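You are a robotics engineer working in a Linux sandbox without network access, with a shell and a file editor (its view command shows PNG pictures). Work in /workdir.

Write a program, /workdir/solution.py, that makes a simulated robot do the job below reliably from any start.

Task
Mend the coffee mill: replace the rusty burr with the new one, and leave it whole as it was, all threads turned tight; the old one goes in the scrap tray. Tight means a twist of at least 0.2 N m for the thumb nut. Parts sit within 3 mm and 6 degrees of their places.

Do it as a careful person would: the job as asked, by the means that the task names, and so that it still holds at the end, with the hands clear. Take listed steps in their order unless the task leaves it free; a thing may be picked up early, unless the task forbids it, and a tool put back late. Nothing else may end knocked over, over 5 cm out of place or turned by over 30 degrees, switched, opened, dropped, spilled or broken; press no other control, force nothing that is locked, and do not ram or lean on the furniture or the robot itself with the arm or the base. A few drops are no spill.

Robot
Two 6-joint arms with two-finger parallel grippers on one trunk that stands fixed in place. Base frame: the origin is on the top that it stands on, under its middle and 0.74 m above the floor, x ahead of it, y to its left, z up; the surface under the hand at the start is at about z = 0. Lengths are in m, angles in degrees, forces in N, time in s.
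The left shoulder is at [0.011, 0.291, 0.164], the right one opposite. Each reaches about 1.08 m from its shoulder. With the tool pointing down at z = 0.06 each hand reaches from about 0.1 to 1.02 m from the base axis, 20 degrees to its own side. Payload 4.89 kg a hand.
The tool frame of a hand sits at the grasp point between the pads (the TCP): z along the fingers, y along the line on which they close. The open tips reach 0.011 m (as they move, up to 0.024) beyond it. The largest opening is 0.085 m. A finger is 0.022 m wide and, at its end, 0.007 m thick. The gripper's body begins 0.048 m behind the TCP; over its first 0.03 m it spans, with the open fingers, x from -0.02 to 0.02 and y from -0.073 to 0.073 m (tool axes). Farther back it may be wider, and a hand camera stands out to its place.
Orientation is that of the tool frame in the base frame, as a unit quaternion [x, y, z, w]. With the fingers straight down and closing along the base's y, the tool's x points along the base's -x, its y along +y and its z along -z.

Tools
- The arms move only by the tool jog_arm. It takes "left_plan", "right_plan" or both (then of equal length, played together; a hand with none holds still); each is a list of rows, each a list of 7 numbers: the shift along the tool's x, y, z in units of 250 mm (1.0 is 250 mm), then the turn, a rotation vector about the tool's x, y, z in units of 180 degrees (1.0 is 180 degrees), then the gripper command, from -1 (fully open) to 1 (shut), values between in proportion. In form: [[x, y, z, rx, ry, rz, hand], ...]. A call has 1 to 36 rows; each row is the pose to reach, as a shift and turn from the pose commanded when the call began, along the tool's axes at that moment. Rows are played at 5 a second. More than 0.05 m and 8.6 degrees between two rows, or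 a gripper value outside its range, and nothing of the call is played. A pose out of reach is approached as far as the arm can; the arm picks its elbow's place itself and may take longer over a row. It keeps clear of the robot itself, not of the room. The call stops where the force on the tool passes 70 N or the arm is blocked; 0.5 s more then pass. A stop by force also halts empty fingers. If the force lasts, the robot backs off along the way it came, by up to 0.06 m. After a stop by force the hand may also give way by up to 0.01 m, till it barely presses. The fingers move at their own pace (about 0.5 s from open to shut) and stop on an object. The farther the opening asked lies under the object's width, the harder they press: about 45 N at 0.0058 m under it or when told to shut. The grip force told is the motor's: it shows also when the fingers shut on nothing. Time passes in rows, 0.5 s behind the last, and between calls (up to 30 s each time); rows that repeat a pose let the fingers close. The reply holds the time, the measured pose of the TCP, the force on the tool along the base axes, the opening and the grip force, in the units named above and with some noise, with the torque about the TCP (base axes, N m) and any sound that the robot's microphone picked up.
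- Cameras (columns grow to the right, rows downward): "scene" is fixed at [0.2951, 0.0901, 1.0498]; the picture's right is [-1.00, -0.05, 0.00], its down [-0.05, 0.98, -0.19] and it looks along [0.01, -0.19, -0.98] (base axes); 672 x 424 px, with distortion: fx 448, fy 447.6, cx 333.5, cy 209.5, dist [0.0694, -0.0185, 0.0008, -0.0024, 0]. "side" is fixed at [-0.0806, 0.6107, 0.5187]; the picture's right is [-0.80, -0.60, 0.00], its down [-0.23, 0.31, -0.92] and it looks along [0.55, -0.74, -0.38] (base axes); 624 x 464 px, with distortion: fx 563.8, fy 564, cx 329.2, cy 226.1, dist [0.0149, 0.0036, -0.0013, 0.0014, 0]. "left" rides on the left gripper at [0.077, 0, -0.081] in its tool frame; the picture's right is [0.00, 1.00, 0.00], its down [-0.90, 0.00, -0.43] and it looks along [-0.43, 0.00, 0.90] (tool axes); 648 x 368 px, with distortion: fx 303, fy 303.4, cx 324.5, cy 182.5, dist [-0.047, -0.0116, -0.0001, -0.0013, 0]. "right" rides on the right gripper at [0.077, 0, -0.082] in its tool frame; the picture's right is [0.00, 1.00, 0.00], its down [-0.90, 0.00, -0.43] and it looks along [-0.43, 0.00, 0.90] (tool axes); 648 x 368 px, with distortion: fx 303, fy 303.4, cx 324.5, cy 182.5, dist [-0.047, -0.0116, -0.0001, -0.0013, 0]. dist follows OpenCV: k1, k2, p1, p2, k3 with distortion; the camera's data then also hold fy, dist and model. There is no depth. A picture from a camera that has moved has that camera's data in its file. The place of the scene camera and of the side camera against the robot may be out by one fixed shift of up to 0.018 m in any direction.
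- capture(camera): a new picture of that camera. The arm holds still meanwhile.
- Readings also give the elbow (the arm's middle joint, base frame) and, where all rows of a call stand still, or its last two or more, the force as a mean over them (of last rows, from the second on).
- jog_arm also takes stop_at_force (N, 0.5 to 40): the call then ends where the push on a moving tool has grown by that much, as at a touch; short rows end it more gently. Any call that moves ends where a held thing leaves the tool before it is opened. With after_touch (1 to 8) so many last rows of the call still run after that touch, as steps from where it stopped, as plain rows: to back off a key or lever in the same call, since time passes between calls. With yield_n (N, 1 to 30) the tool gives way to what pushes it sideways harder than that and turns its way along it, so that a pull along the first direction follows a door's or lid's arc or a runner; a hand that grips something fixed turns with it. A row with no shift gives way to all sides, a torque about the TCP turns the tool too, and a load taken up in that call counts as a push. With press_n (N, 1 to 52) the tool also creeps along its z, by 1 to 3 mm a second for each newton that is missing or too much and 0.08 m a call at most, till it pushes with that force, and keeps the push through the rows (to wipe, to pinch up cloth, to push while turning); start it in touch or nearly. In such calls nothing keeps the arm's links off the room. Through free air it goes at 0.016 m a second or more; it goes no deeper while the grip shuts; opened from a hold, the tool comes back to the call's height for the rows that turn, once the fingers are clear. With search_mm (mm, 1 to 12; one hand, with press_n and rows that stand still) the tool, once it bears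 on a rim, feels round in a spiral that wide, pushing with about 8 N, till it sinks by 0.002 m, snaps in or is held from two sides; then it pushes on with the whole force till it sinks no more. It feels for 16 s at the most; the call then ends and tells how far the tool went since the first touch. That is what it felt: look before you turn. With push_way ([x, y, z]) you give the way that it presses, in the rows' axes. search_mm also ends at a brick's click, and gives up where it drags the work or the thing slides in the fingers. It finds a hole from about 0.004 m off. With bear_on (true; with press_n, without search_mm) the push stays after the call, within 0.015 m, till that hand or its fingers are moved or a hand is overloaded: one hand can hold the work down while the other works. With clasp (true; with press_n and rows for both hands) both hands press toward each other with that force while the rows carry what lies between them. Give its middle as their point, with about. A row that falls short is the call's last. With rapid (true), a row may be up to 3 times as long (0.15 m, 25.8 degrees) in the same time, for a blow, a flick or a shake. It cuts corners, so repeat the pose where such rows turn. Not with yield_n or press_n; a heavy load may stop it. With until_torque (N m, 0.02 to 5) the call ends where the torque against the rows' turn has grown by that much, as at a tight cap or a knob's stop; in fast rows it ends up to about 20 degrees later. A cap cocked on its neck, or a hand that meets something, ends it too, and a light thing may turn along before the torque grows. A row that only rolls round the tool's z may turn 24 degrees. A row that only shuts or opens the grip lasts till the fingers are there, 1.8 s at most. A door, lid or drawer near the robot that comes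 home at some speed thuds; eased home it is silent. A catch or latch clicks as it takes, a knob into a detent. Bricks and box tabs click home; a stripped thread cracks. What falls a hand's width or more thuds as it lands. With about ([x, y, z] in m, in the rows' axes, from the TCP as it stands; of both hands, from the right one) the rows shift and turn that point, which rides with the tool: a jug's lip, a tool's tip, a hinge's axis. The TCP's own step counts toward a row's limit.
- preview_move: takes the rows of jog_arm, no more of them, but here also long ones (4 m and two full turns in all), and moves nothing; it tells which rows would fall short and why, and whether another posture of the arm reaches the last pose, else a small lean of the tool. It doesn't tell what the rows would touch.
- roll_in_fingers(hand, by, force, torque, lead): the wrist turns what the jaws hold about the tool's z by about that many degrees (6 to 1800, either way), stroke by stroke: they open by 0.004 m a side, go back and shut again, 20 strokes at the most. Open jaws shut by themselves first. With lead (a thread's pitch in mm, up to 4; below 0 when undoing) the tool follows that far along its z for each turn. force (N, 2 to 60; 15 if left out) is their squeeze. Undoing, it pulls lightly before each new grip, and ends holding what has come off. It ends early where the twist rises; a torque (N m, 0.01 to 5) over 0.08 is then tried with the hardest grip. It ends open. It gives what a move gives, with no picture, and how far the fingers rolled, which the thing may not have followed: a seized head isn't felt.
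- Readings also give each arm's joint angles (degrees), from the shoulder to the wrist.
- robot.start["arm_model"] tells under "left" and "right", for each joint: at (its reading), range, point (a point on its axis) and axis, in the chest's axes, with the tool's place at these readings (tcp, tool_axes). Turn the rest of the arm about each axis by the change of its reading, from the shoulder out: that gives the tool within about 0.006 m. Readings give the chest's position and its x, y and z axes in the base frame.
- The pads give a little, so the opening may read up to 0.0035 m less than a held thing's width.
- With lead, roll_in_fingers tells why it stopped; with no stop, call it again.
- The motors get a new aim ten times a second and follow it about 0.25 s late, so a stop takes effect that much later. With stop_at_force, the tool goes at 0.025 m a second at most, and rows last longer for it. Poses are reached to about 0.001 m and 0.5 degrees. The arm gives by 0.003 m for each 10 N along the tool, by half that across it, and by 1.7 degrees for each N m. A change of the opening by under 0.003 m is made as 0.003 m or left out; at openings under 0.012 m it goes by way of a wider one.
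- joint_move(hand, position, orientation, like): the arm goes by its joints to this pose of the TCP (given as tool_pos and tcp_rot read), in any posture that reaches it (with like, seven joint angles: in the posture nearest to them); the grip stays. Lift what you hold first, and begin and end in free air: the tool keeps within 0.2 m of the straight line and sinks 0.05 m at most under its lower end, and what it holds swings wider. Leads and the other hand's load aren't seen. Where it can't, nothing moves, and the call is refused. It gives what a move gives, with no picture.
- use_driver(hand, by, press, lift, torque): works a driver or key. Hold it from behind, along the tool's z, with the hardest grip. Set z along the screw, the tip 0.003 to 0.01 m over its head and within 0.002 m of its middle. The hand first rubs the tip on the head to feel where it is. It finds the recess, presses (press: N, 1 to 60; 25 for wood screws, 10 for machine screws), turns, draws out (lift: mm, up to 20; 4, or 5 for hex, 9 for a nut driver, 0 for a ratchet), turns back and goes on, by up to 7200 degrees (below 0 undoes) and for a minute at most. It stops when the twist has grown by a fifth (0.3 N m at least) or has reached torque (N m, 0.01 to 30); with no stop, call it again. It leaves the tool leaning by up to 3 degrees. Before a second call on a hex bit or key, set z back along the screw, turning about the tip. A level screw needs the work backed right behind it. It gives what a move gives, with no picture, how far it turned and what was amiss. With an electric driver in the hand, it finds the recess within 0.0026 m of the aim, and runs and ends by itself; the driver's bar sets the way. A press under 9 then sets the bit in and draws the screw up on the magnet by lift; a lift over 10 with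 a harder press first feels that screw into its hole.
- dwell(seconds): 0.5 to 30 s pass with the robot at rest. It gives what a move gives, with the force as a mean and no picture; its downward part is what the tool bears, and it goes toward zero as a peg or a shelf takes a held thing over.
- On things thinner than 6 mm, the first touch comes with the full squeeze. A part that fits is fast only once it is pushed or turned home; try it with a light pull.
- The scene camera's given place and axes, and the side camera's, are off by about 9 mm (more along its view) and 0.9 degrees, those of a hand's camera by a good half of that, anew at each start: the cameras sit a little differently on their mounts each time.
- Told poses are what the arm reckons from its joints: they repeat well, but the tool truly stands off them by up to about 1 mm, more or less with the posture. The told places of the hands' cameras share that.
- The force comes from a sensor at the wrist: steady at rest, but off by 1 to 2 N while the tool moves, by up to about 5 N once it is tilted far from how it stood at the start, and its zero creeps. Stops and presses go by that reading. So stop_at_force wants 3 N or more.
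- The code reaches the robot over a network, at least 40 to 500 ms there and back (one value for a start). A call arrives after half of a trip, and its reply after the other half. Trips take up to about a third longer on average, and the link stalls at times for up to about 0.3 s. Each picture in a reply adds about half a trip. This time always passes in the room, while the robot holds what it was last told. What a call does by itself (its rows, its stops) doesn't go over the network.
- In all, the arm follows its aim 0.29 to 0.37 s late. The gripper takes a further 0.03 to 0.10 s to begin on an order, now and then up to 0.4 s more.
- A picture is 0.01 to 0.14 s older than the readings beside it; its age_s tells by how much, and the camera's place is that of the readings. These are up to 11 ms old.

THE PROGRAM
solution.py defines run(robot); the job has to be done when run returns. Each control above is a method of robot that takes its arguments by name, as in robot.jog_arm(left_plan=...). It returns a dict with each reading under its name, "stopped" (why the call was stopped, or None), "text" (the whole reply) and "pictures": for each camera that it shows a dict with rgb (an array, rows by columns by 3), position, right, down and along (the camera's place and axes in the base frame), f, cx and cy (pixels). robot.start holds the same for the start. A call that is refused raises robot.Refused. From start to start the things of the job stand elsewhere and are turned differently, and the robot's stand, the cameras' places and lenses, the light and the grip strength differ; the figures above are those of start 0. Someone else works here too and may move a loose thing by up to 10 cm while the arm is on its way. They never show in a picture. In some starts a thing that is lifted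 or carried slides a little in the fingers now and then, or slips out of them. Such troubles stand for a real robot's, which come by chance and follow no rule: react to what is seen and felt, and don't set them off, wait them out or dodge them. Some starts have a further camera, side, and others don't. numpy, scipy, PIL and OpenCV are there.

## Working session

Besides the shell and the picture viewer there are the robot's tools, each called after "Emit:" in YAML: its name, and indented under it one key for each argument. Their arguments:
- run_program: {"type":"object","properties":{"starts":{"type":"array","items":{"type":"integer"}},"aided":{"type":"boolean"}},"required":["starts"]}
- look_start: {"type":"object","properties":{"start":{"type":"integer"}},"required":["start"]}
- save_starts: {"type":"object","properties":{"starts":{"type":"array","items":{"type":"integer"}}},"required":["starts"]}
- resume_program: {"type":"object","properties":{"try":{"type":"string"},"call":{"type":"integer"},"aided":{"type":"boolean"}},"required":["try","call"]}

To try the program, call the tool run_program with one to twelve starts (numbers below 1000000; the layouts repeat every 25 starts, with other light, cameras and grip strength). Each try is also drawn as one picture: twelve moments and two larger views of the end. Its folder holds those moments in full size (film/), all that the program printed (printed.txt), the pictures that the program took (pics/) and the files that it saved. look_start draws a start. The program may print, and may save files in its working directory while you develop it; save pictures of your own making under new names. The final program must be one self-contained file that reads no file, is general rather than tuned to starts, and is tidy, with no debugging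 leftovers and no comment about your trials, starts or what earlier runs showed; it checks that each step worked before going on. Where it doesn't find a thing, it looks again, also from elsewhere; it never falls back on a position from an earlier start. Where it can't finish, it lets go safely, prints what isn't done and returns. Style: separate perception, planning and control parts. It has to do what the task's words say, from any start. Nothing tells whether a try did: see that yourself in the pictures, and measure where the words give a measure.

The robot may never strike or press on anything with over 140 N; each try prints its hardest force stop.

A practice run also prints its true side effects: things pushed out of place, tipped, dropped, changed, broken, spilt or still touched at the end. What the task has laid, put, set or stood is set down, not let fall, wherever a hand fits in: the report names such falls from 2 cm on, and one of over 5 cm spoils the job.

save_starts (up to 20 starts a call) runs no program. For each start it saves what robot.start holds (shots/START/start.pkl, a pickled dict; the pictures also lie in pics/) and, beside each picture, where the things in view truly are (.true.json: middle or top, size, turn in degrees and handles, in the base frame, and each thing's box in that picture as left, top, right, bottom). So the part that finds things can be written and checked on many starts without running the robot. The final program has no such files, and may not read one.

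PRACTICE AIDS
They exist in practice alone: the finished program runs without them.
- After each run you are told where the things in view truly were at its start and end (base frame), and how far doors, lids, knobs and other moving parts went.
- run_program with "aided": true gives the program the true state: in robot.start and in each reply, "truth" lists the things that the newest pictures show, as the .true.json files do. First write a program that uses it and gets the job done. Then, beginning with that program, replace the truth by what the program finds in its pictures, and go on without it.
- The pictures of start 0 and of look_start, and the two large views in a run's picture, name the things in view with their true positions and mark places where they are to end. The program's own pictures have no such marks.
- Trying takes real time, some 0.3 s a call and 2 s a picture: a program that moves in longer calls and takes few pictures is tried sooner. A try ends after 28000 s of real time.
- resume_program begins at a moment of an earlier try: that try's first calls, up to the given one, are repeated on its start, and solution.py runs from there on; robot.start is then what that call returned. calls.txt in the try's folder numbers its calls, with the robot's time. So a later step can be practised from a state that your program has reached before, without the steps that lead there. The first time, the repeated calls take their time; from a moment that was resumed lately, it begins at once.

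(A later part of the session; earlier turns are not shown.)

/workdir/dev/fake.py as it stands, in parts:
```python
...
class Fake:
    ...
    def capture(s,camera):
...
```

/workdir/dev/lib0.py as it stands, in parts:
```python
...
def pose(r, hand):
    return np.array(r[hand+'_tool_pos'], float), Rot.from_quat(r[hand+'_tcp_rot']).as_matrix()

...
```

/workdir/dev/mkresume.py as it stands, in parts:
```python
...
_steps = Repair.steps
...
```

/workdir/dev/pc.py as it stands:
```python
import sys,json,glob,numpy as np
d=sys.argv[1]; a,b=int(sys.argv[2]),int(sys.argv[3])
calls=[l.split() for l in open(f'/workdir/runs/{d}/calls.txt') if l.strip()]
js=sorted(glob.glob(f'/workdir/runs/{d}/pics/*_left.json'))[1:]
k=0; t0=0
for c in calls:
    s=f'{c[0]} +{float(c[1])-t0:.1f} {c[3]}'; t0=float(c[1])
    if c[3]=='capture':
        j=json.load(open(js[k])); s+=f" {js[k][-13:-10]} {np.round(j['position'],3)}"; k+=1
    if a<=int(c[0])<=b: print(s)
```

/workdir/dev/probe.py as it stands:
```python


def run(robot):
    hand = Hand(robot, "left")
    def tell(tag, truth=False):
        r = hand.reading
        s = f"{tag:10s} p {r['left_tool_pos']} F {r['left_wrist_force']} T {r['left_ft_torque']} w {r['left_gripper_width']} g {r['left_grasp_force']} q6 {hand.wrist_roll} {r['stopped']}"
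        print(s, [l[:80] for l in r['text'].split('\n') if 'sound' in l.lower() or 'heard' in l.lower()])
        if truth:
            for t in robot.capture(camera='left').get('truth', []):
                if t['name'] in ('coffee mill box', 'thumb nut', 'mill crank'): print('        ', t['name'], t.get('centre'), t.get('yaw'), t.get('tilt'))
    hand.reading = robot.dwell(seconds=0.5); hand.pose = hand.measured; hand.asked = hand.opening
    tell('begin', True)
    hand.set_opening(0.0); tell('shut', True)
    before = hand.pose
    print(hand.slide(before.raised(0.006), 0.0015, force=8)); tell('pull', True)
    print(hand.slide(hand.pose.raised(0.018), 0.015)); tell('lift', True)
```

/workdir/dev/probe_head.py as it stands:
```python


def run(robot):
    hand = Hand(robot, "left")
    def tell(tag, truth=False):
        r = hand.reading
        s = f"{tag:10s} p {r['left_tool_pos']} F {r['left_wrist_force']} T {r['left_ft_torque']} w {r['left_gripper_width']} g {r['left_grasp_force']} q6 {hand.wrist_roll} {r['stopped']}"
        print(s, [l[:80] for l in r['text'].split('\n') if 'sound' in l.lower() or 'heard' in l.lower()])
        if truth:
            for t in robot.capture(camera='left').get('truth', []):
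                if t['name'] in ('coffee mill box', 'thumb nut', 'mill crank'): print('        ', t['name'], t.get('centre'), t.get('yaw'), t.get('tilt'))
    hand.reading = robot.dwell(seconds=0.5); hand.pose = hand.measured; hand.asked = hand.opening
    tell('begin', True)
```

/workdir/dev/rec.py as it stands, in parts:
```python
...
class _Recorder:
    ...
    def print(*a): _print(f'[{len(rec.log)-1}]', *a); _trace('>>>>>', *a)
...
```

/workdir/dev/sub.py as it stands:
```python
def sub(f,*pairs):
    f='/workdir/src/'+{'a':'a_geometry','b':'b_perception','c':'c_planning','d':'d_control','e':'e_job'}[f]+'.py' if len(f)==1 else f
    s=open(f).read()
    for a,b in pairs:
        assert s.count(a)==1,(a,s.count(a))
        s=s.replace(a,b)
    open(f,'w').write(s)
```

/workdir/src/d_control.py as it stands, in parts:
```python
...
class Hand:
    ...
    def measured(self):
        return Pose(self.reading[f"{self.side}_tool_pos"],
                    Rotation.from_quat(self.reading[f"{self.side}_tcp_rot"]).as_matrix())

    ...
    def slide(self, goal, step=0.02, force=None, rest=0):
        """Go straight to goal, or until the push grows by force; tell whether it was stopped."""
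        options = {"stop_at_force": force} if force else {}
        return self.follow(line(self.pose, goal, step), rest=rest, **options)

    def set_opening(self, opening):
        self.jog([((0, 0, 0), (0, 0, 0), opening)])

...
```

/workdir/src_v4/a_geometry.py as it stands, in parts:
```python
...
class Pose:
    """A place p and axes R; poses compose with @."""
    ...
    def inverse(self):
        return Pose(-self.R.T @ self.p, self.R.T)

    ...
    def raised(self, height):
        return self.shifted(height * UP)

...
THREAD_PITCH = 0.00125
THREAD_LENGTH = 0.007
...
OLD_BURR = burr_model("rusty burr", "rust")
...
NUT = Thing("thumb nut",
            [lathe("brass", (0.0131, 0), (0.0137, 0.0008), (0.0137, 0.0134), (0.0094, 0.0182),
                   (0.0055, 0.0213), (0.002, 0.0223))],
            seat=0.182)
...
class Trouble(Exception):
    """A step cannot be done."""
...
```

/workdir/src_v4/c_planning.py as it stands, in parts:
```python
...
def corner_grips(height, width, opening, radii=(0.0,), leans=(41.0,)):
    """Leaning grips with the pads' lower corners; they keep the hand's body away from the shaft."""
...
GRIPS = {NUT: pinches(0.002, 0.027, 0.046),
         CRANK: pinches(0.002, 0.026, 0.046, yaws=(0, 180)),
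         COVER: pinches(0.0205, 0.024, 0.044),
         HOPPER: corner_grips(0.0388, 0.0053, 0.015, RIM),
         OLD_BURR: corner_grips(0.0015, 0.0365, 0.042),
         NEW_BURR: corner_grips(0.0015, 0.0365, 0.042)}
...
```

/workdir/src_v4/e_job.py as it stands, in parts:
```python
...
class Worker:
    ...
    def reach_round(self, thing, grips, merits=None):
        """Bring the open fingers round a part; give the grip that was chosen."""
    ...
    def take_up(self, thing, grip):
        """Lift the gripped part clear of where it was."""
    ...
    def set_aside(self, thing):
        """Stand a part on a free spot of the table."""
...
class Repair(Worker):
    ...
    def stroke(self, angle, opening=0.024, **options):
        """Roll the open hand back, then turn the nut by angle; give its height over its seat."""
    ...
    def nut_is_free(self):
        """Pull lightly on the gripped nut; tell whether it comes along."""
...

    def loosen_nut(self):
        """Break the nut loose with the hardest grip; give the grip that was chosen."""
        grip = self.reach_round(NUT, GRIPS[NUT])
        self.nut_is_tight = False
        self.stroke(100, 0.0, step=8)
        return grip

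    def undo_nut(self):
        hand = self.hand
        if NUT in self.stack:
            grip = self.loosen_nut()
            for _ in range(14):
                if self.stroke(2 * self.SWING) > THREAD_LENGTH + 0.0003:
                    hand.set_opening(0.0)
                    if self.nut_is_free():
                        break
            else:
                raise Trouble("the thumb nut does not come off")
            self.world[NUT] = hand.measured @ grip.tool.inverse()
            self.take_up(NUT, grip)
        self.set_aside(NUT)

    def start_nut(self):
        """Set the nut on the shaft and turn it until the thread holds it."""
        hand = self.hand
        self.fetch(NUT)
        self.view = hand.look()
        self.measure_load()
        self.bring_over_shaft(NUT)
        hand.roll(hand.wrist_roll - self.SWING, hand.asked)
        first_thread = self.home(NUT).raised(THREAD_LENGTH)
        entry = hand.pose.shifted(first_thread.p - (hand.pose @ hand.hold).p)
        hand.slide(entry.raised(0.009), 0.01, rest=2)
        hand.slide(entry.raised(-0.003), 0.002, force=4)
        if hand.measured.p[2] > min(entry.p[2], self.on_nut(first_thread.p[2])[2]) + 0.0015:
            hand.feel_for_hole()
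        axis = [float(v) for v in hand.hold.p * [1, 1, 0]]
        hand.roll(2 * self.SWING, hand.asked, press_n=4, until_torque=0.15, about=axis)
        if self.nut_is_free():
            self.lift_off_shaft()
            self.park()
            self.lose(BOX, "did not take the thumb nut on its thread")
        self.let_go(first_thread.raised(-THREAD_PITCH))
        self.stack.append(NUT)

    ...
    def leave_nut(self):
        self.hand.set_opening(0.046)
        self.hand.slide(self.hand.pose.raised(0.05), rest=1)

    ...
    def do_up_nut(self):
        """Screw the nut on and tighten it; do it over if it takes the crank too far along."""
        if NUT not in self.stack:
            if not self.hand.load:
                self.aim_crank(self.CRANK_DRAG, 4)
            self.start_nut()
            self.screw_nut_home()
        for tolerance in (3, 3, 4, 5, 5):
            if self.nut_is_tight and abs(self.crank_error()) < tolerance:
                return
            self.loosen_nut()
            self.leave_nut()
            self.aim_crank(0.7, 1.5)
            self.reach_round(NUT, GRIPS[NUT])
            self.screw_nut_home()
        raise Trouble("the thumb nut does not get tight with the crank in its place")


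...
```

```bash
cd /workdir && md5sum solution.py && cat > dev/probe2.py <<'E'


def run(robot):
    def tell(tag, r):
        print(f"{tag:8s} p {r['left_tool_pos']} F {r['left_wrist_force']} T {r['left_ft_torque']} w {r['left_gripper_width']} g {r['left_grasp_force']} {r.get('stopped')}", 'yaw', round(Pose((0,0,0),Rotation.from_quat(r['left_tcp_rot']).as_matrix()).yaw,1))
    tell('start', robot.start)
    tell('dwell', robot.dwell(seconds=0.5))
    for t in robot.capture(camera='left').get('truth', []):
        if t['name'] in ('coffee mill box', 'rusty burr'): print('        ', t['name'], t.get('centre'), t.get('size'), t.get('yaw'), t.get('tilt'))
E
dev/build.sh src/e_job.py dev/probe2.py; sed -n 120,190p src/c_planning.py; sed -n 190,250p src/a_geometry.py; python3 dev/pc.py 031_start604 88 104
```

```text
09a361c4d3968b155cf00983e3401c19  solution.py
2136 solution.py
class Grip:
    """A way to hold a part: the tool's pose in the part's frame, and the fingers' openings."""
    tool: Pose
    width: float
    opening: float
    rest: Pose = field(default_factory=Pose)    # how the part lies when it is set down
    play: float = 0.0                           # by what share the width may turn out otherwise


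def pinches(height, width, opening, leans=(0,), yaws=range(0, 360, 15), frame=Pose()):
    """Grips across the z axis of a frame on the part, with pads that come down to height."""
    grips = []
    for yaw, lean in itertools.product(yaws, leans):
        R = tool_axes(yaw, lean)
        pad = R @ [0, 0, tip_reach(width) - 0.005]
        below_pad = PAD_HALF_WIDTH * abs(R[2, 0]) + 0.005 * abs(R[2, 2])
        grips.append(Grip(frame @ Pose(UP * (height + below_pad) - pad, R), width, opening))
    return grips


def corner_grips(height, width, opening, radii=(0.0,), leans=(41.0,)):
    """Leaning grips with the pads' lower corners; they keep the hand's body away from the shaft."""
    grips = []
    for yaw, radius, lean in itertools.product(range(0, 360, 15), radii, leans):
        R = tool_axes(yaw, lean)
        corner = R @ [-np.sign(lean) * PAD_HALF_WIDTH, radius, tip_reach(width)]
        grips.append(Grip(Pose(UP * height - corner, R), width, opening))
    return grips


def going_round(thing, grips):
    """Those of the grips in which the open fingers are clear of the part."""
    balls = finger_balls(grips[0].opening)
    return [grip for grip in grips
            if all(np.all(solid.distance(grip.tool.apply(balls[:, :3])) > balls[:, 3])
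                   for solid in thing.solids)]


KNOB = Pose((KNOB_X, 0, 0))
RIM = (-0.0405, 0.0405)
ALL_ROUND = range(-175, 180, 10)
ALONG_BAR = (70, 90, 110, 250, 270, 290)

# The proper grips, with which a part comes off the shaft and goes on to it.
GRIPS = {NUT: pinches(0.002, 0.027, 0.046),
         CRANK: pinches(0.002, 0.026, 0.046, yaws=(0, 180)),
         COVER: pinches(0.0205, 0.024, 0.044),
         HOPPER: corner_grips(0.0388, 0.0053, 0.015, RIM),
         OLD_BURR: corner_grips(0.0015, 0.0365, 0.042),
         NEW_BURR: corner_grips(0.0015, 0.0365, 0.042)}
KNOB_GRIPS = pinches(0.017, 0.027, 0.05, frame=KNOB)
# Kinds of grip for a part that has fallen over or stands where no proper grip reaches it.
MAKESHIFT_GRIPS = {
    NUT: [pinches(0.002, 0.027, 0.041, ALL_ROUND)],
    CRANK: [pinches(0.002, 0.026, 0.04, range(-30, 31, 15), (0, 180)),
            pinches(-0.007, 0.014, 0.028, ALL_ROUND, (0, 180), Pose(0.007 * UP, turn(x=90))),
            going_round(CRANK, pinches(0.0125, 0.026, 0.04, ALL_ROUND, ALONG_BAR, KNOB))],
    COVER: [pinches(0.0205, 0.024, 0.04, range(-45, 46, 15)),
            pinches(-0.0065, 0.074, MAX_OPENING, range(-75, 76, 10), frame=Pose(R=turn(y=180)))],
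    HOPPER: [corner_grips(0.0388, 0.0053, 0.017, RIM, (-54, -41, -28, 28, 41, 54)),
             pinches(0.002, 0.056, 0.072, range(85, 276, 10))],
    OLD_BURR: [pinches(0.001, 0.0365, 0.05, ALL_ROUND)],
    NEW_BURR: [pinches(0.001, 0.0365, 0.05, ALL_ROUND)]}
# The size of a part, or of the crank's knob, that is small enough to be gripped from any side.
LUMPS = {NUT: 0.027, CRANK: 0.032, OLD_BURR: 0.036, NEW_BURR: 0.036}
# The tilts from which a part that is let go tips on to its foot, and on to its side.
TILTS = {NUT: (30, 90), CRANK: (20, 100), COVER: (50, 145), HOPPER: (20, 95),
         OLD_BURR: (30, 120), NEW_BURR: (30, 120)}


def ease(pose, grip):
    def resting(self, R, point=(0.0, 0.0, 0.0)):
        """Its pose on the table when its axes are R and this point of it is over the origin."""
        return Pose((*(-R @ point)[:2], -(self.corners @ R[2]).min()), R)


BOX_TOP = 0.086
SHAFT_TOP = 0.192
THREAD_PITCH = 0.00125
THREAD_LENGTH = 0.007
KNOB_X = 0.0835
CRANK_DROOP = 7.0
TRAY_FLOOR = 0.004


def burr_model(name, material):
    return Thing(name, [lathe(material, (0.018, 0), (0.0178, 0.009), (0.0105, 0.028))],
                 marks=((material, 0.0105, 0.028), ("hole", 0.0044, 0.028),
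                        (material, 0.018, -0.0002), ("hole", 0.0044, -0.0002)),
                 seat=0.090)


BOX = Thing("mill box",
            [plate("wood", (0.064, 0.002), (0.064, 0.006)),
             plate("wood", (0.055, 0.006), (0.055, 0.078)),
             plate("wood", (0.062, 0.078), (0.062, 0.0825)),
             lathe("black", (0.040, 0.084), (0.040, 0.090), (0.036, 0.096)),
             lathe("steel", (0.004, 0.090), (0.004, SHAFT_TOP), sides=16)], symmetry=90)
NEW_BURR = burr_model("new burr", "steel")
OLD_BURR = burr_model("rusty burr", "rust")
HOPPER = Thing("hopper",
               [lathe("black", (0.028, 0), (0.028, 0.028)),
                lathe("black", (0.028, 0.028), (0.043, 0.041), (0.043, 0.052), sides=64)],
               seat=0.090)
COVER = Thing("cover",
              [lathe("brass", (0.037, 0), (0.037, 0.007)),
               lathe("brass", (0.0442, 0.008), (0.0442, 0.0092), (0.012, 0.019), sides=64),
               lathe("brass", (0.012, 0.019), (0.012, 0.033))],
              marks=(("hole", 0.0045, 0.033),), seat=0.135)
CRANK = Thing("crank",
              [lathe("steel", (0.012, 0), (0.012, 0.014)),
               block("steel", (0.010, 0.090), (-0.006, 0.006), (0.001, 0.004)),
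               lathe("knob", (0.007, 0.006), (0.0131, 0.020), (0.0128, 0.0315), (0.0075, 0.036),
                     x=KNOB_X, sides=24)],
              marks=(("hole", 0.0043, 0.014),), symmetry=360, seat=0.168)
NUT = Thing("thumb nut",
            [lathe("brass", (0.0131, 0), (0.0137, 0.0008), (0.0137, 0.0134), (0.0094, 0.0182),
                   (0.0055, 0.0213), (0.002, 0.0223))],
            seat=0.182)
TRAY = Thing("scrap tray",
             [plate("red", (0.051, 0), (0.0552, 0.022), longer=0.01, corner=0.007)], symmetry=180)
TRAY_WALLS = [wall for s in (-1, 1)
              for wall in (block("red", (s * 0.059, s * 0.065), (-0.055, 0.055), (0, 0.022)),
                           block("red", (-0.065, 0.065), (s * 0.049, s * 0.055), (0, 0.022)))]
LEAFLET = Thing("leaflet",
                [block("paper", (-0.096, -0.090), (-0.21, 0.21), (0, 0.265), top_xs=(0.050, 0.056)),
                 block("paper", (-0.080, 0.097), (-0.21, 0.21), (0, 0.003))],
                symmetry=360)
ROBOT_FEET = Thing("robot's feet",
                   [lathe("black", (0.08, 0), (0.08, 0.24), x=0.06, y=y) for y in (-0.42, 0.42)]
                   + [lathe("black", (0.06, 0), (0.06, 0.14))])
STACK = (OLD_BURR, HOPPER, COVER, CRANK, NUT)
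88 +1.1 jog_arm
89 +1.7 jog_arm
90 +0.1 capture 113 [0.448 0.068 0.237]
91 +3.0 jog_arm
92 +0.1 capture 115 [ 0.185 -0.136  0.354]
93 +6.1 jog_arm
94 +3.3 jog_arm
95 +3.2 jog_arm
96 +0.1 capture 120 [-0.019 -0.133  0.442]
97 +2.6 jog_arm
98 +0.0 capture 122 [ 0.188 -0.139  0.354]
99 +6.3 jog_arm
100 +0.0 capture 125 [ 0.188 -0.14   0.228]
101 +1.3 jog_arm
102 +1.2 jog_arm
103 +5.1 jog_arm
104 +1.1 jog_arm
```

Emit:
resume_program:
  try: "031_start616"
  call: 92
  aided: true

```text
start 616: the program ran to its end; ended at 197 s after 2 calls; force stops 0; side effects: none; picture: runs/036_start616/film.png
truly, at the start (base frame, m): coffee mill box middle [0.348, -0.181, 0.096], turned -125.0 degrees; new burr middle [0.29, -0.31, 0.014], turned 83.0 degrees; mill hopper middle [0.348, -0.181, 0.116], turned -125.0 degrees; hopper cover middle [0.348, -0.181, 0.152], turned -125.0 degrees; mill crank middle [0.324, -0.215, 0.186], turned -125.0 degrees; thumb nut middle [0.348, -0.181, 0.193], turned -125.0 degrees; scrap tray top [0.31, 0.13, 0.004], turned -90.0 degrees; leaflet middle [0.594, -0.194, 0.133], turned -94.0 degrees
truly, at the end (base frame, m): coffee mill box middle [0.348, -0.181, 0.096], turned -125.0 degrees; new burr middle [0.29, -0.31, 0.014], turned 83.0 degrees; mill hopper middle [0.38, -0.029, 0.026], turned -131.0 degrees; hopper cover middle [0.26, -0.03, 0.017], turned -150.0 degrees; mill crank middle [0.44, -0.042, 0.019], turned -90.0 degrees; thumb nut middle [0.2, -0.09, 0.011], turned 98.0 degrees; rusty burr middle [0.348, -0.181, 0.104], turned -125.0 degrees; scrap tray top [0.31, 0.13, 0.004], turned -90.0 degrees; leaflet middle [0.594, -0.194, 0.133], turned -94.0 degrees; scrap tray middle [0.31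, 0.13, 0.011], turned -90.0 degrees
start    p [0.3533, -0.1777, 0.1177] F [-1.5, 0.9, -0.3] T [-0.12, -0.14, 0.13] w 0.042 g 0.0 stopped in row 27 (left hand): the force on the tool changed by as much as was asked; the commanded pose now lies on the row's line, as far along as the tool got yaw 39.9
dwell    p [0.3533, -0.1777, 0.1177] F [-1.5, 1.1, -0.2] T [-0.14, -0.15, 0.14] w 0.042 g 0.1 None yaw 39.9
         coffee mill box [0.348, -0.181, 0.096] [0.128, 0.128, 0.192] -125.0 0
         rusty burr [0.348, -0.181, 0.104] [0.037, 0.037, 0.028] -125.0 0
```

```bash
cd /workdir && (cat dev/probe_head.py; cat <<'E'
    top = hand.pose.raised(0.02)
    goal_z = (Pose((0, 0, 0.09)) @ GRIPS[OLD_BURR][0].tool).p[2]
    print('goal', goal_z)
    for opening in (0.042, 0.0405, 0.039):
        hand.slide(top, 0.01); hand.set_opening(0.05); hand.set_opening(opening)
        row = []
        for off in (-2, -1, 0, 1, 2, 3, 4, 5):
            start = top @ Pose((0, off / 1000, 0))
            hand.slide(start, 0.01, rest=2)
            st = hand.slide(start.raised(goal_z - start.p[2]), 0.005, force=6, rest=2)
            f = hand.pose.R.T @ hand.reading['left_wrist_force']
            row.append(f"{off}:{'STOP' if st else 'ok'} dz{(hand.measured.p[2]-goal_z)*1000:.1f} fy{f[1]:.1f}")
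            hand.slide(start, 0.01)
        print(opening, hand.opening, ' | '.join(row))
    print('y axis', top.R[:, 1]); tell('end', True)
E
) > dev/probe.py; dev/build.sh src/e_job.py dev/probe.py
```

```text
2155 solution.py
```

Emit:
resume_program:
  try: "031_start616"
  call: 92
  aided: true

```text
start 616: the program ran to its end; ended at 313 s after 85 calls; force stops 0; side effects: none; picture: runs/037_start616/film.png
truly, at the start (base frame, m): coffee mill box middle [0.348, -0.181, 0.096], turned -125.0 degrees; new burr middle [0.29, -0.31, 0.014], turned 83.0 degrees; mill hopper middle [0.348, -0.181, 0.116], turned -125.0 degrees; hopper cover middle [0.348, -0.181, 0.152], turned -125.0 degrees; mill crank middle [0.324, -0.215, 0.186], turned -125.0 degrees; thumb nut middle [0.348, -0.181, 0.193], turned -125.0 degrees; scrap tray top [0.31, 0.13, 0.004], turned -90.0 degrees; leaflet middle [0.594, -0.194, 0.133], turned -94.0 degrees
truly, at the end (base frame, m): coffee mill box middle [0.348, -0.18, 0.096], turned -125.0 degrees; new burr middle [0.29, -0.31, 0.014], turned 83.0 degrees; mill hopper middle [0.38, -0.029, 0.026], turned -131.0 degrees; hopper cover middle [0.26, -0.03, 0.017], turned -150.0 degrees; mill crank middle [0.44, -0.042, 0.019], turned -90.0 degrees; thumb nut middle [0.2, -0.09, 0.011], turned 98.0 degrees; rusty burr middle [0.348, -0.18, 0.104], turned -124.0 degrees; scrap tray top [0.31, 0.13, 0.004], turned -90.0 degrees; leaflet middle [0.594, -0.194, 0.133], turned -94.0 degrees; scrap tray middle [0.31, 0.13, 0.011], turned -90.0 degrees
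begin      p [0.3532, -0.1777, 0.1177] F [-1.7, 1.0, -0.2] T [-0.13, -0.17, 0.15] w 0.042 g 0.0 q6 74.1 None []
         coffee mill box [0.348, -0.181, 0.096] -125.0 0
         mill crank [0.44, -0.042, 0.019] -90.0 0
         thumb nut [0.2, -0.09, 0.011] 98.0 0
goal 0.11582808082990315
0.042 0.042 -2:STOP dz3.9 fy3.2 | -1:STOP dz2.4 fy2.7 | 0:ok dz0.2 fy2.0 | 1:ok dz0.4 fy1.7 | 2:ok dz-0.1 fy1.4 | 3:ok dz0.1 fy0.8 | 4:STOP dz2.5 fy0.2 | 5:STOP dz3.2 fy-0.1
0.0405 0.0408 -2:STOP dz3.2 fy3.6 | -1:STOP dz1.5 fy3.4 | 0:ok dz0.8 fy1.8 | 1:ok dz0.8 fy1.3 | 2:ok dz0.1 fy1.6 | 3:ok dz0.1 fy0.8 | 4:ok dz0.1 fy0.2 | 5:STOP dz1.7 fy-0.2
0.039 0.0387 -2:STOP dz12.9 fy1.7 | -1:STOP dz4.3 fy1.7 | 0:ok dz0.7 fy1.7 | 1:ok dz0.5 fy1.7 | 2:ok dz-0.0 fy1.9 | 3:ok dz-0.1 fy1.9 | 4:ok dz0.5 fy0.8 | 5:STOP dz9.5 fy-2.9
y axis [-0.63850966  0.7696127  -0.00130696]
end        p [0.3487, -0.1737, 0.1382] F [-1.0, 0.9, -0.5] T [-0.13, -0.08, 0.11] w 0.0387 g 0.0 q6 74.4 None []
         coffee mill box [0.348, -0.18, 0.096] -125.0 0
         mill crank [0.44, -0.042, 0.019] -90.0 0
         thumb nut [0.2, -0.09, 0.011] 98.0 0
```

```bash
cd /workdir && echo "burr widths held:"; grep -h "scrap_old_burr/lower_to" runs/028_*/trace.txt runs/032_*/trace.txt | grep -o " w [0-9.]*" | sort | uniq -c
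echo "twist at the end of light undo strokes:"; grep -h "undo_nut/stroke/roll" runs/028_*/trace.txt runs/032_*/trace.txt | grep -o " Tz [-0-9.]*" | sort | uniq -c
cat dev/sub.py; cat dev/nutoff.py; cat dev/drop.py | head -50; grep -n "until_torque\|NUT\|nut" dev/fake.py | head -30
```

```text
burr widths held:
      6  w 0.0355
     10  w 0.0356
      4  w 0.0357
      8  w 0.0367
      2  w 0.0368
twist at the end of light undo strokes:
     36  Tz -0.01
     39  Tz -0.02
     29  Tz -0.03
     19  Tz -0.04
      5  Tz -0.05
      1  Tz -0.06
      1  Tz -0.07
     45  Tz 0.0
     27  Tz 0.01
      4  Tz 0.02
      3  Tz 0.03
      1  Tz 0.04
def sub(f,*pairs):
    f='/workdir/src/'+{'a':'a_geometry','b':'b_perception','c':'c_planning','d':'d_control','e':'e_job'}[f]+'.py' if len(f)==1 else f
    s=open(f).read()
    for a,b in pairs:
        assert s.count(a)==1,(a,s.count(a))
        s=s.replace(a,b)
    open(f,'w').write(s)

_ONCE = [1]
_sn = Repair.start_nut
def _start_nut(self):
    if not _ONCE: return _sn(self)
    hand = self.hand
    self.bring_over_shaft(NUT); _ONCE.pop()
    first = self.home(NUT).raised(THREAD_LENGTH)
    hand.slide(hand.pose.shifted(first.p - (hand.pose @ hand.hold).p + 0.006 * hand.pose.R[:, 0]), 0.003, force=4)
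    print('HARNESS nut off')
    self.let_go(first.raised(-THREAD_PITCH)); self.stack.append(NUT)
Repair.start_nut = _start_nut

_DROPS = {}
def _plan_drops(robot):
    seed = int(abs(robot.start['left_tool_pos'][0]*1e4) + abs(robot.start['right_tool_pos'][1]*1e4) + robot.start['pictures']['left']['f']*10)
    rng = np.random.default_rng(seed); globals()['_RNG'] = rng
    for th in rng.choice(DROP_THINGS, DROP_COUNT, replace=False): _DROPS[th] = int(rng.integers(1, 3)) if th not in (NEW_BURR, OLD_BURR) else 1
_co = Worker.carry_over
def _carry_over(self, places, merits, lift=0.06):
    hand = self.hand; th = hand.load
    _DROPS[th] = _DROPS.get(th, 0) - 1
    if _DROPS[th] != 0: return _co(self, places, merits, lift)
    hovers = [place.raised(lift) @ hand.hold.inverse() for place in places]
    i, path = self.planner.choose(hand, hovers, merits, hand.opening)
    k = int(_RNG.integers(1, max(2, len(path) - 1)))
    if gap(hand.pose @ hand.hold, self.world[BOX]) < 0.01 and _RNG.random() < 0.35:
        d = unit((path[-1].p - hand.pose.p) * [1, 1, 0]); hand.slide(hand.pose.shifted(d * _RNG.uniform(0.008, 0.05)))
    else: hand.follow(path[:k], rest=0)
    hand.follow(line(hand.pose, hand.pose @ Pose(R=turn(*_RNG.uniform(-9, 9, 2)))), rest=0)
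    hand.load = None; hand.set_opening(min(hand.grip.opening + 0.02, 0.085)); hand.stand_still(); hand.load = th
    print('HARNESS drop', th.name, np.round(hand.pose.p, 3))
    hand.set_opening(0.0)
    hand.load = None; hand.dropped = th; raise Setback('harness')
Worker.carry_over = _carry_over
_run0 = run
def run(robot): _plan_drops(robot); _run0(robot)
DROP_THINGS, DROP_COUNT = [NUT, CRANK, COVER, HOPPER, OLD_BURR, NEW_BURR], 3
37:    opts={NEW_BURR:(0,90,118,118,180),OLD_BURR:(0,90,118,90,180),NUT:(0,90,90,135),HOPPER:(0,180,70,70),COVER:(0,144,144,180),CRANK:(0,)}[thing]
75:        if gap(P,s.true[BOX])<0.004 and P.tilt<6: return t.seat+(THREAD_LENGTH if t is NUT else 0)
91:                    if not (t is NUT and s.threaded):
104:                            if not (t is NUT and s.threaded):
108:                if s.held is NUT and not s.threaded and 'until_torque' in o and gap(old@s.hold,s.true[BOX])<0.003:
109:                    s.threaded=True; s.stack.append(NUT); s.true[NUT]=s.true[BOX].raised(NUT.seat+THREAD_LENGTH)
110:                if s.held is NUT and s.threaded:
111:                    a=-rotation_vector(old.R.T@P.R)[2]; z=s.true[NUT].p[2]+a/360*THREAD_PITCH
112:                    if z<NUT.seat:
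113:                        if s.true[NUT].p[2]>NUT.seat+1e-6: s.true.update(moved({CRANK:s.true[CRANK]},0,0,0,-s.rng.uniform(3,7)*s.drag)); s.drag=0.1
114:                        z=NUT.seat; s.twist+=0.08
115:                        if 'until_torque' in o: stopped='torque'
116:                    s.true[NUT]=s.true[BOX].raised(min(z,NUT.seat+THREAD_LENGTH+1e-4))
118:                        if s.true[NUT].p[2]>NUT.seat+THREAD_LENGTH: s.threaded=False; s.hold=P0.inverse()@s.true.pop(NUT); s.stack.remove(NUT)
128:                            s.true[t]=Pose(s.true[BOX].p+UP*(t.seat+(THREAD_LENGTH+1e-4)*(t is NUT)),turn(z=Q.yaw)); s.stack.append(t); s.threaded|=t is NUT
169:    ok=F.failure is None and F.stack==[NEW_BURR,HOPPER,COVER,CRANK,NUT]
```

```bash
cd /workdir && diff -rq src src_v4; python3 - <<'E'
exec(open('dev/sub.py').read())
s=open('src/e_job.py').read()
if 'def unscrew_nut' not in s:
    old=s[s.index("    def loosen_nut(self):"):s.index("    def start_nut(self):")]
    new='''    def nut_is_at_top(self):
        return self.world[NUT].p[2] > NUT.seat + THREAD_LENGTH - THREAD_PITCH / 2

    def loosen_nut(self):
        """Break the nut loose with the hardest grip; give its height over its seat."""
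        self.nut_is_tight = False
        return self.stroke(100, 0.0, step=8)

    def unscrew_nut(self):
        """With the fingers round the nut: turn it until a light pull takes it off the thread."""
        hand = self.hand
        # A nut that only lies on the shaft is pulled first: turned, it can jam and turn the mill.
        may_be_off, is_stiff = self.nut_is_at_top(), True
        for _ in range(16):
            if may_be_off:
                hand.set_opening(0.0)
                if self.nut_is_free():
                    return
            if is_stiff:
                over_seat = self.loosen_nut()
            else:
                over_seat = self.stroke(2 * self.SWING, until_torque=0.15)
            is_stiff = bool(hand.reading["stopped"])
            may_be_off = is_stiff or over_seat > THREAD_LENGTH + 0.0003
        raise Trouble("the thumb nut does not come off")

    def undo_nut(self):
        if NUT in self.stack:
            grip = self.reach_round(NUT, GRIPS[NUT])
            self.unscrew_nut()
            self.world[NUT] = self.hand.measured @ grip.tool.inverse()
            self.take_up(NUT, grip)
        self.set_aside(NUT)

'''
    sub('e',(old,new),
    ('''do it over if it takes the crank too far along."""
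        if NUT not in self.stack:''','''do it over if it takes the crank too far along."""
        if NUT in self.stack and self.nut_is_at_top():
            self.undo_nut()
        if NUT not in self.stack:'''),
    ('''                return
            self.loosen_nut()
            self.leave_nut()''','''                return
            self.reach_round(NUT, GRIPS[NUT])
            self.loosen_nut()
            self.leave_nut()'''))
    sub('c',("OLD_BURR: corner_grips(0.0015, 0.0365, 0.042)","OLD_BURR: corner_grips(0.0015, 0.0365, 0.0408)"))
E
diff -r src_v4 src; dev/build.sh src/e_job.py; sed -n 1,34p dev/fake.py | cut -c1-200; sed -n 86,135p dev/fake.py | cut -c1-220; cat dev/mkresume.py
```

```text
diff -r src_v4/c_planning.py src/c_planning.py
168c168
<          OLD_BURR: corner_grips(0.0015, 0.0365, 0.042),
---
>          OLD_BURR: corner_grips(0.0015, 0.0365, 0.0408),
diff -r src_v4/e_job.py src/e_job.py
540a541,543
>     def nut_is_at_top(self):
>         return self.world[NUT].p[2] > NUT.seat + THREAD_LENGTH - THREAD_PITCH / 2
> 
542,543c545
<         """Break the nut loose with the hardest grip; give the grip that was chosen."""
<         grip = self.reach_round(NUT, GRIPS[NUT])
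---
>         """Break the nut loose with the hardest grip; give its height over its seat."""
545,546c547
<         self.stroke(100, 0.0, step=8)
<         return grip
---
>         return self.stroke(100, 0.0, step=8)
548c549,550
<     def undo_nut(self):
---
>     def unscrew_nut(self):
>         """With the fingers round the nut: turn it until a light pull takes it off the thread."""
550,556c552,560
<         if NUT in self.stack:
<             grip = self.loosen_nut()
<             for _ in range(14):
<                 if self.stroke(2 * self.SWING) > THREAD_LENGTH + 0.0003:
<                     hand.set_opening(0.0)
<                     if self.nut_is_free():
<                         break
---
>         # A nut that only lies on the shaft is pulled first: turned, it can jam and turn the mill.
>         may_be_off, is_stiff = self.nut_is_at_top(), True
>         for _ in range(16):
>             if may_be_off:
>                 hand.set_opening(0.0)
>                 if self.nut_is_free():
>                     return
>             if is_stiff:
>                 over_seat = self.loosen_nut()
558,559c562,571
<                 raise Trouble("the thumb nut does not come off")
<             self.world[NUT] = hand.measured @ grip.tool.inverse()
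---
>                 over_seat = self.stroke(2 * self.SWING, until_torque=0.15)
>             is_stiff = bool(hand.reading["stopped"])
>             may_be_off = is_stiff or over_seat > THREAD_LENGTH + 0.0003
>         raise Trouble("the thumb nut does not come off")
> 
>     def undo_nut(self):
>         if NUT in self.stack:
>             grip = self.reach_round(NUT, GRIPS[NUT])
>             self.unscrew_nut()
>             self.world[NUT] = self.hand.measured @ grip.tool.inverse()
622a635,636
>         if NUT in self.stack and self.nut_is_at_top():
>             self.undo_nut()
630a645
>             self.reach_round(NUT, GRIPS[NUT])
2142 solution.py
"""Offline stand-in for the robot: kinematics, crude contacts, true-state perception."""
exec(open('/workdir/dev/base.py').read())
import traceback
run=_run
_blank=np.zeros((368,648,3),np.float32)
def _vinit(self,picture,tool,mount,opening):
    self.picture,self.tool,self.mount,self.load,self.fingers,self.colour=picture,tool,mount,{},finger_model(opening),_blank
View.__init__=_vinit
def visible(views,thing,share=0.3):
    T=F.true
    if thing not in T: return False
    pts=T[thing].apply(thing.corners[::3])
    comp=F.company(thing)
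    return any(v.sees(pts,{**{t:p for t,p in T.items() if t not in comp and t is not TRAY},**v.load},0).mean()>share for v in views)
def _find(self,views,thing,least=0.45):
    comp=self.company(thing); lead=comp[0]
    if lead not in F.true or F.true[lead].tilt>5: return False
    if not any(visible(views,t,0.3 if least<0.6 else 0.5) for t in comp if t not in (OLD_BURR,NEW_BURR) or t is lead): return False
    e=F.rng.normal(0,0.0005,3)*[1,1,0]
    for t in comp:
        if t in F.true: self.world[t]=level(F.true[t]).shifted(e)
    return True
def _fallen(self,views,thing,least):
    if sum(visible([v],thing,0.5) for v in views)<2: return False
    self.world[thing]=F.true[thing]; return True
def _onshaft(self,views,thing):
    if thing in F.stack: self.stack.append(thing); self.world[thing]=F.true[thing]; return True
    return False
Observer.find=_find; Observer.find_fallen=_fallen; Observer.find_on_shaft=_onshaft
Observer.sight_mill=lambda s,v: F.true[BOX] if gap(F.true[BOX],s.world[BOX])<0.02 else None
Observer.calibrate=lambda s,v,si: v[0].mount
Observer.find_load=lambda s,v: F.hold
_rr=Worker.grip_pose
def _gp(self,thing,grip): F.aim=(thing,grip); return _rr(self,thing,grip)
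            s.rows+=1; old=s.pose[side]; P=P0@Pose(r[:3]*0.25,turn(*(r[3:6]*180)))
            if side=='left':
                ask=(1-r[6])/2*0.085
                if s.held and ask>s.w+0.0005:
                    t=s.held; Q=old@s.hold
                    if not (t is NUT and s.threaded):
                        low=Q.apply(t.corners)[:,2].min()-s.support(Q)
                        if low>0.004: s.events.append(f'!!LETFALL {t.name} {low:.3f}')
                        if Q.tilt<TILTS[t][0]+8: Q=standing(*Q.p[:2],Q.yaw,s.support(level(Q)))
                        s.true[t]=Q
                        if gap(Q,s.true[BOX])<0.004 and t not in s.stack: s.stack.append(t)
                    s.held=None; s.twist=0
                if not s.held:
                    w0=s.w; s.w=ask
                    if s.aim and s.aim[0] in s.true:
                        t,g=s.aim; Q=s.true[t]; want=P@g.tool.inverse()
                        if ask<g.width-1e-4<w0 and np.linalg.norm(want.p-Q.p)<0.005:
                            s.held,s.hold,s.w=t,P.inverse()@Q,g.width
                            if not (t is NUT and s.threaded):
                                del s.true[t]
                                if t in s.stack: s.stack.remove(t)
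                if s.aim and s.aim[1] in KNOB_GRIPS and ask<0.028: s.true.update(moved({CRANK:s.true[CRANK]},0,0,0,-rotation_vector(old.R.T@P.R)[2]))
                if s.held is NUT and not s.threaded and 'until_torque' in o and gap(old@s.hold,s.true[BOX])<0.003:
                    s.threaded=True; s.stack.append(NUT); s.true[NUT]=s.true[BOX].raised(NUT.seat+THREAD_LENGTH)
                if s.held is NUT and s.threaded:
                    a=-rotation_vector(old.R.T@P.R)[2]; z=s.true[NUT].p[2]+a/360*THREAD_PITCH
                    if z<NUT.seat:
                        if s.true[NUT].p[2]>NUT.seat+1e-6: s.true.update(moved({CRANK:s.true[CRANK]},0,0,0,-s.rng.uniform(3,7)*s.drag)); s.drag=0.1
                        z=NUT.seat; s.twist+=0.08
                        if 'until_torque' in o: stopped='torque'
                    s.true[NUT]=s.true[BOX].raised(min(z,NUT.seat+THREAD_LENGTH+1e-4))
                    if 'stop_at_force' in o and P.p[2]>P0.p[2]+0.002:
                        if s.true[NUT].p[2]>NUT.seat+THREAD_LENGTH: s.threaded=False; s.hold=P0.inverse()@s.true.pop(NUT); s.stack.remove(NUT)
                        else: stopped='force'; P=old
                elif s.held:
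                    Q=P@s.hold; low=Q.apply(s.held.corners)[:,2].min()-s.support(Q)
                    if low<-0.0005:
                        if 'stop_at_force' not in o and low<-0.003: s.events.append(f'!!RAM {s.held.name} {low:.3f}')
                        if P.p[2]<old.p[2]-1e-5: P=P.raised(-low); stopped='force'
                    elif low>0.01 and np.linalg.norm(P.p-old.p)>0.003 and s.rng.random()<s.pdrop:
                        t=s.held; s.held=None; s.w=0; stopped='left'
                        if gap(Q,s.true[BOX])<0.003 and Q.p[2]<SHAFT_TOP+0.01:
                            s.true[t]=Pose(s.true[BOX].p+UP*(t.seat+(THREAD_LENGTH+1e-4)*(t is NUT)),turn(z=Q.yaw)); s.stack.append(t); s.threaded|=t is NUT
                        else:
                            for k in range(300):
                                R=rest_pose(t,s.rng).shifted(np.r_[Q.p[:2]+s.rng.normal(0,0.02+k*0.001,2),0])
                                if s.free({t:R},0.002): break
                            s.true[t]=R
                        s.events.append(f'drop {t.name} {np.round(s.true[t].p,2)} t{s.true[t].tilt:.0f}')
            s.pose[side]=P; path.append(P)
"""mkresume.py run first_step calls...: writes dev/resume.py"""
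exec(open('/workdir/dev/base.py').read())
log=load(sys.argv[1]); V=views_full(log); st=log[0][2]; S={}
for c in map(int,sys.argv[3:]):
    v=V[max(k for k in V if k<=c)]
    S[tuple(log[c][2]['left_tool_pos'])]=({t.name:(p.p.tolist(),p.R.tolist()) for t,p in v.world.items()},[t.name for t in v.stack])
told=toolpose(st).inverse()@camera_pose(st['pictures']['left'])
v0=next(v for v in V.values() if TRAY in v.world)
open('/workdir/dev/resume.py','w').write(f'''
_S = {S!r}
_steps = Repair.steps
def _resumed(self):
    by = {{t.name: t for t in (BOX, NEW_BURR, OLD_BURR, HOPPER, COVER, CRANK, NUT, TRAY, LEAFLET)}}
    W, K = _S[min(_S, key=lambda p: np.linalg.norm(self.hand.pose.p - p))]
    self.world.update({{by[n]: Pose(p, np.array(R)) for n, (p, R) in W.items()}}); self.stack[:] = [by[n] for n in K]
    self.hand.mount = Pose({v.mount.p.tolist()}, np.array({v.mount.R.tolist()})); self.crank_yaw = {v0.world[CRANK].yaw-v0.world[BOX].yaw}
    self.hand.told_mount = Pose({told.p.tolist()}, np.array({told.R.tolist()})); self.hand.stand_still()
    self.missing = next((t for t, p in self.world.items() if p.tilt > 10), None)
    return _steps(self)[{sys.argv[2]}]
Repair.steps = _resumed
_run1 = run
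def run(robot):
    robot.start.setdefault('arm_model', {st['arm_model']!r}); robot.start.setdefault('chest position', {st['chest position']!r}); robot.start.setdefault('pictures', {{}})
    _run1(robot)
''')
```

```bash
cd /workdir && python3 dev/mkresume.py 032_start606 1: 37 && python3 - <<'E'
s=open('/workdir/dev/resume.py').read()
s=s.replace("    return _steps(self)[","    self.hand.dropped, self.hand.grip = NUT, GRIPS[NUT][0]; self.hand.hold = GRIPS[NUT][0].tool.inverse(); self.stack[:] = [t for t in self.stack if t is not NUT]\n    return _steps(self)[")
open('/workdir/dev/resume.py','w').write(s)
open('/workdir/dev/resume_b.py','w').write(s.replace("_steps(self)[1:]","_steps(self)[10:11]"))
E
dev/build.sh src/e_job.py dev/rec.py dev/resume.py
```

```text
2243 solution.py
```

Emit:
resume_program:
  try: "031_start606"
  call: 37

```text
start 606: the program ran to its end; ended at 576 s after 215 calls; force stops 0; side effects: none; picture: runs/038_start606/film.png
truly, at the start (base frame, m): coffee mill box middle [0.29, -0.137, 0.096], turned -119.0 degrees; new burr middle [0.192, -0.359, 0.014], turned 125.0 degrees; mill hopper middle [0.29, -0.137, 0.116], turned -119.0 degrees; hopper cover middle [0.29, -0.137, 0.152], turned -119.0 degrees; mill crank middle [0.27, -0.174, 0.186], turned -119.0 degrees; thumb nut middle [0.29, -0.137, 0.193], turned -119.0 degrees; scrap tray top [0.26, 0.18, 0.004], turned -90.0 degrees; leaflet middle [0.526, -0.069, 0.133], turned -81.0 degrees
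truly, at the end (base frame, m): coffee mill box middle [0.291, -0.133, 0.096], turned -123.0 degrees; new burr middle [0.292, -0.133, 0.104], turned 129.0 degrees; mill hopper middle [0.292, -0.134, 0.116], turned -124.0 degrees; hopper cover middle [0.291, -0.133, 0.151], turned -124.0 degrees; mill crank middle [0.269, -0.167, 0.186], turned -123.0 degrees; thumb nut middle [0.291, -0.133, 0.193], turned 20.0 degrees; rusty burr middle [0.261, 0.178, 0.018], turned 61.0 degrees; scrap tray top [0.26, 0.18, 0.004], turned -90.0 degrees; scrap tray middle [0.26, 0.18, 0.011], turned -90.0 degrees
[94] Trying again: the new burr has moved.
[213] The mill is mended.
```

```bash
cd /workdir && grep -n "undo_nut\|take_stock\|onshaft" runs/038_start606/trace.txt | cut -c1-170 | head -30; grep "find mill box" runs/038_start606/trace.txt | cut -c1-120; dev/build.sh src/e_job.py dev/rec.py dev/resume_b.py
```

```text
4:4 take_stock/set_opening t 110.1 l [0.2908, -0.1372, 0.2402] F [-1.2, 0.5, -1.6] Tz -0.01 w 0.0464 g 0.0 q6 165.9
5:5 take_stock/look_round/go_to_best t 112.4 l [0.2864, -0.1411, 0.2601] F [0.1, 0.2, 0.1] Tz -0.01 w 0.0852 g 0.1 q6 135.4
6:6 take_stock/look_round capture
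8:7 take_stock/look_round/go_to_best t 116.9 l [0.29, -0.1338, 0.2598] F [-1.0, -0.2, 0.2] Tz 0.01 w 0.0852 g 0.1 q6 34.4
9:8 take_stock/look_round capture
11:9 take_stock/look_round/go_to_best t 121.3 l [0.2963, -0.1378, 0.2596] F [-1.9, -0.6, -0.3] Tz 0.01 w 0.0852 g 0.0 q6 -65.8
12:10 take_stock/look_round capture
14:      onshaft thumb nut True u0.90 0.1s
15:11 undo_nut/reach_round/go_to_best t 123.2 l [0.2918, -0.1387, 0.2596] F [0.0, 0.2, 0.0] Tz 0.0 w 0.0464 g 0.0 q6 -64.9
16:12 undo_nut/reach_round/confirm/spot capture
18:13 undo_nut/reach_round/slide t 126.9 l [0.292, -0.1388, 0.2144] F [-0.5, 0.9, 0.9] Tz 0.02 w 0.0464 g 0.0 q6 -64.8
19:14 undo_nut/reach_round/confirm/spot capture
21:15 undo_nut/reach_round/slide t 128.3 l [0.2896, -0.1387, 0.2146] F [0.0, 0.2, 0.7] Tz 0.0 w 0.0464 g 0.1 q6 -64.7
22:16 undo_nut/unscrew_nut/set_opening t 130.2 l [0.2901, -0.139, 0.2149] F [1.7, -2.7, 0.5] Tz 0.0 w 0.0268 g 38.8 q6 -64.5
23:17 undo_nut/unscrew_nut/nut_is_free/slide t 132.1 l [0.2894, -0.138, 0.2203] F [-0.7, -0.1, -0.7] Tz -0.01 w 0.0268 g 39.5 q6 -64.5
24:18 undo_nut/take_up/lift_off_shaft/slide t 133.2 l [0.2896, -0.1382, 0.2214] F [-0.8, -0.1, -0.7] Tz 0.0 w 0.0268 g 38.5 q6 -64.5
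25:19 undo_nut/take_up/lift_off_shaft/slide t 134.6 l [0.2895, -0.1386, 0.2395] F [-1.1, 0.2, -1.3] Tz -0.02 w 0.0268 g 38.5 q6 -64.5
26:20 undo_nut/set_aside/park/carry_over/go_to_best t 138.4 l [0.3199, -0.0001, 0.0859] F [-0.9, -0.2, 0.4] Tz 0.0 w 0.0268 g 38.9 q6 -47.0
27:21 undo_nut/set_aside/park capture
29:22 undo_nut/set_aside/park/lower_to/slide t 140.1 l [0.3196, 0.0001, 0.0555] F [-0.9, 0.9, 0.2] Tz 0.01 w 0.0268 g 38.6 q6 -47.0
30:23 undo_nut/set_aside/park/lower_to/slide t 143.0 l [0.3199, -0.0, 0.0252] F [-1.1, 0.9, 1.0] Tz 0.02 w 0.0268 g 38.6 q6 -47.0 stopped in row 9 (left hand): the force 
31:24 undo_nut/set_aside/park/leave/let_go/set_opening t 144.3 l [0.3199, -0.0, 0.0251] F [-1.4, 1.5, 0.9] Tz 0.02 w 0.046 g 0.1 q6 -47.5
32:25 undo_nut/set_aside/park/leave/slide t 146.2 l [0.3197, 0.0, 0.0856] F [-1.4, 0.8, -0.4] Tz -0.02 w 0.046 g 0.0 q6 -47.5
33:26 undo_nut/set_aside/park/leave/spot capture
      find mill box True u0.85 [0.2914, -0.1386, 0.0] y-29.2 t0.0 0.1s
      find mill box True u0.72 [0.2912, -0.1388, 0.0] y-29.2 t0.0 0.0s
      find mill box False u0.14 [0.2913, -0.1391, 0.0] y-29.2 t0.0 0.2s
      find mill box True u0.81 [0.2914, -0.1392, 0.0] y-29.3 t0.0 0.0s
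      find mill box True u0.86 [0.2913, -0.1397, 0.0] y-29.2 t0.0 0.0s
      find mill box True u0.88 [0.2914, -0.1397, 0.0] y-29.2 t0.0 0.0s
2243 solution.py
```

Emit:
resume_program:
  try: "031_start606"
  call: 37

```text
start 606: the program ran to its end; ended at 269 s after 76 calls; force stops 0; side effects: none; picture: runs/039_start606/film.png
truly, at the start (base frame, m): coffee mill box middle [0.29, -0.137, 0.096], turned -119.0 degrees; new burr middle [0.192, -0.359, 0.014], turned 125.0 degrees; mill hopper middle [0.29, -0.137, 0.116], turned -119.0 degrees; hopper cover middle [0.29, -0.137, 0.152], turned -119.0 degrees; mill crank middle [0.27, -0.174, 0.186], turned -119.0 degrees; thumb nut middle [0.29, -0.137, 0.193], turned -119.0 degrees; scrap tray top [0.26, 0.18, 0.004], turned -90.0 degrees; leaflet middle [0.526, -0.069, 0.133], turned -81.0 degrees
truly, at the end (base frame, m): coffee mill box middle [0.291, -0.137, 0.096], turned -120.0 degrees; new burr middle [0.192, -0.359, 0.014], turned 125.0 degrees; mill hopper middle [0.291, -0.137, 0.116], turned -120.0 degrees; hopper cover middle [0.291, -0.137, 0.151], turned -120.0 degrees; mill crank middle [0.271, -0.173, 0.186], turned -119.0 degrees; thumb nut middle [0.291, -0.137, 0.193], turned 24.0 degrees; scrap tray top [0.26, 0.18, 0.004], turned -90.0 degrees; leaflet middle [0.526, -0.069, 0.133], turned -81.0 degrees
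[74] The mill is mended.
```

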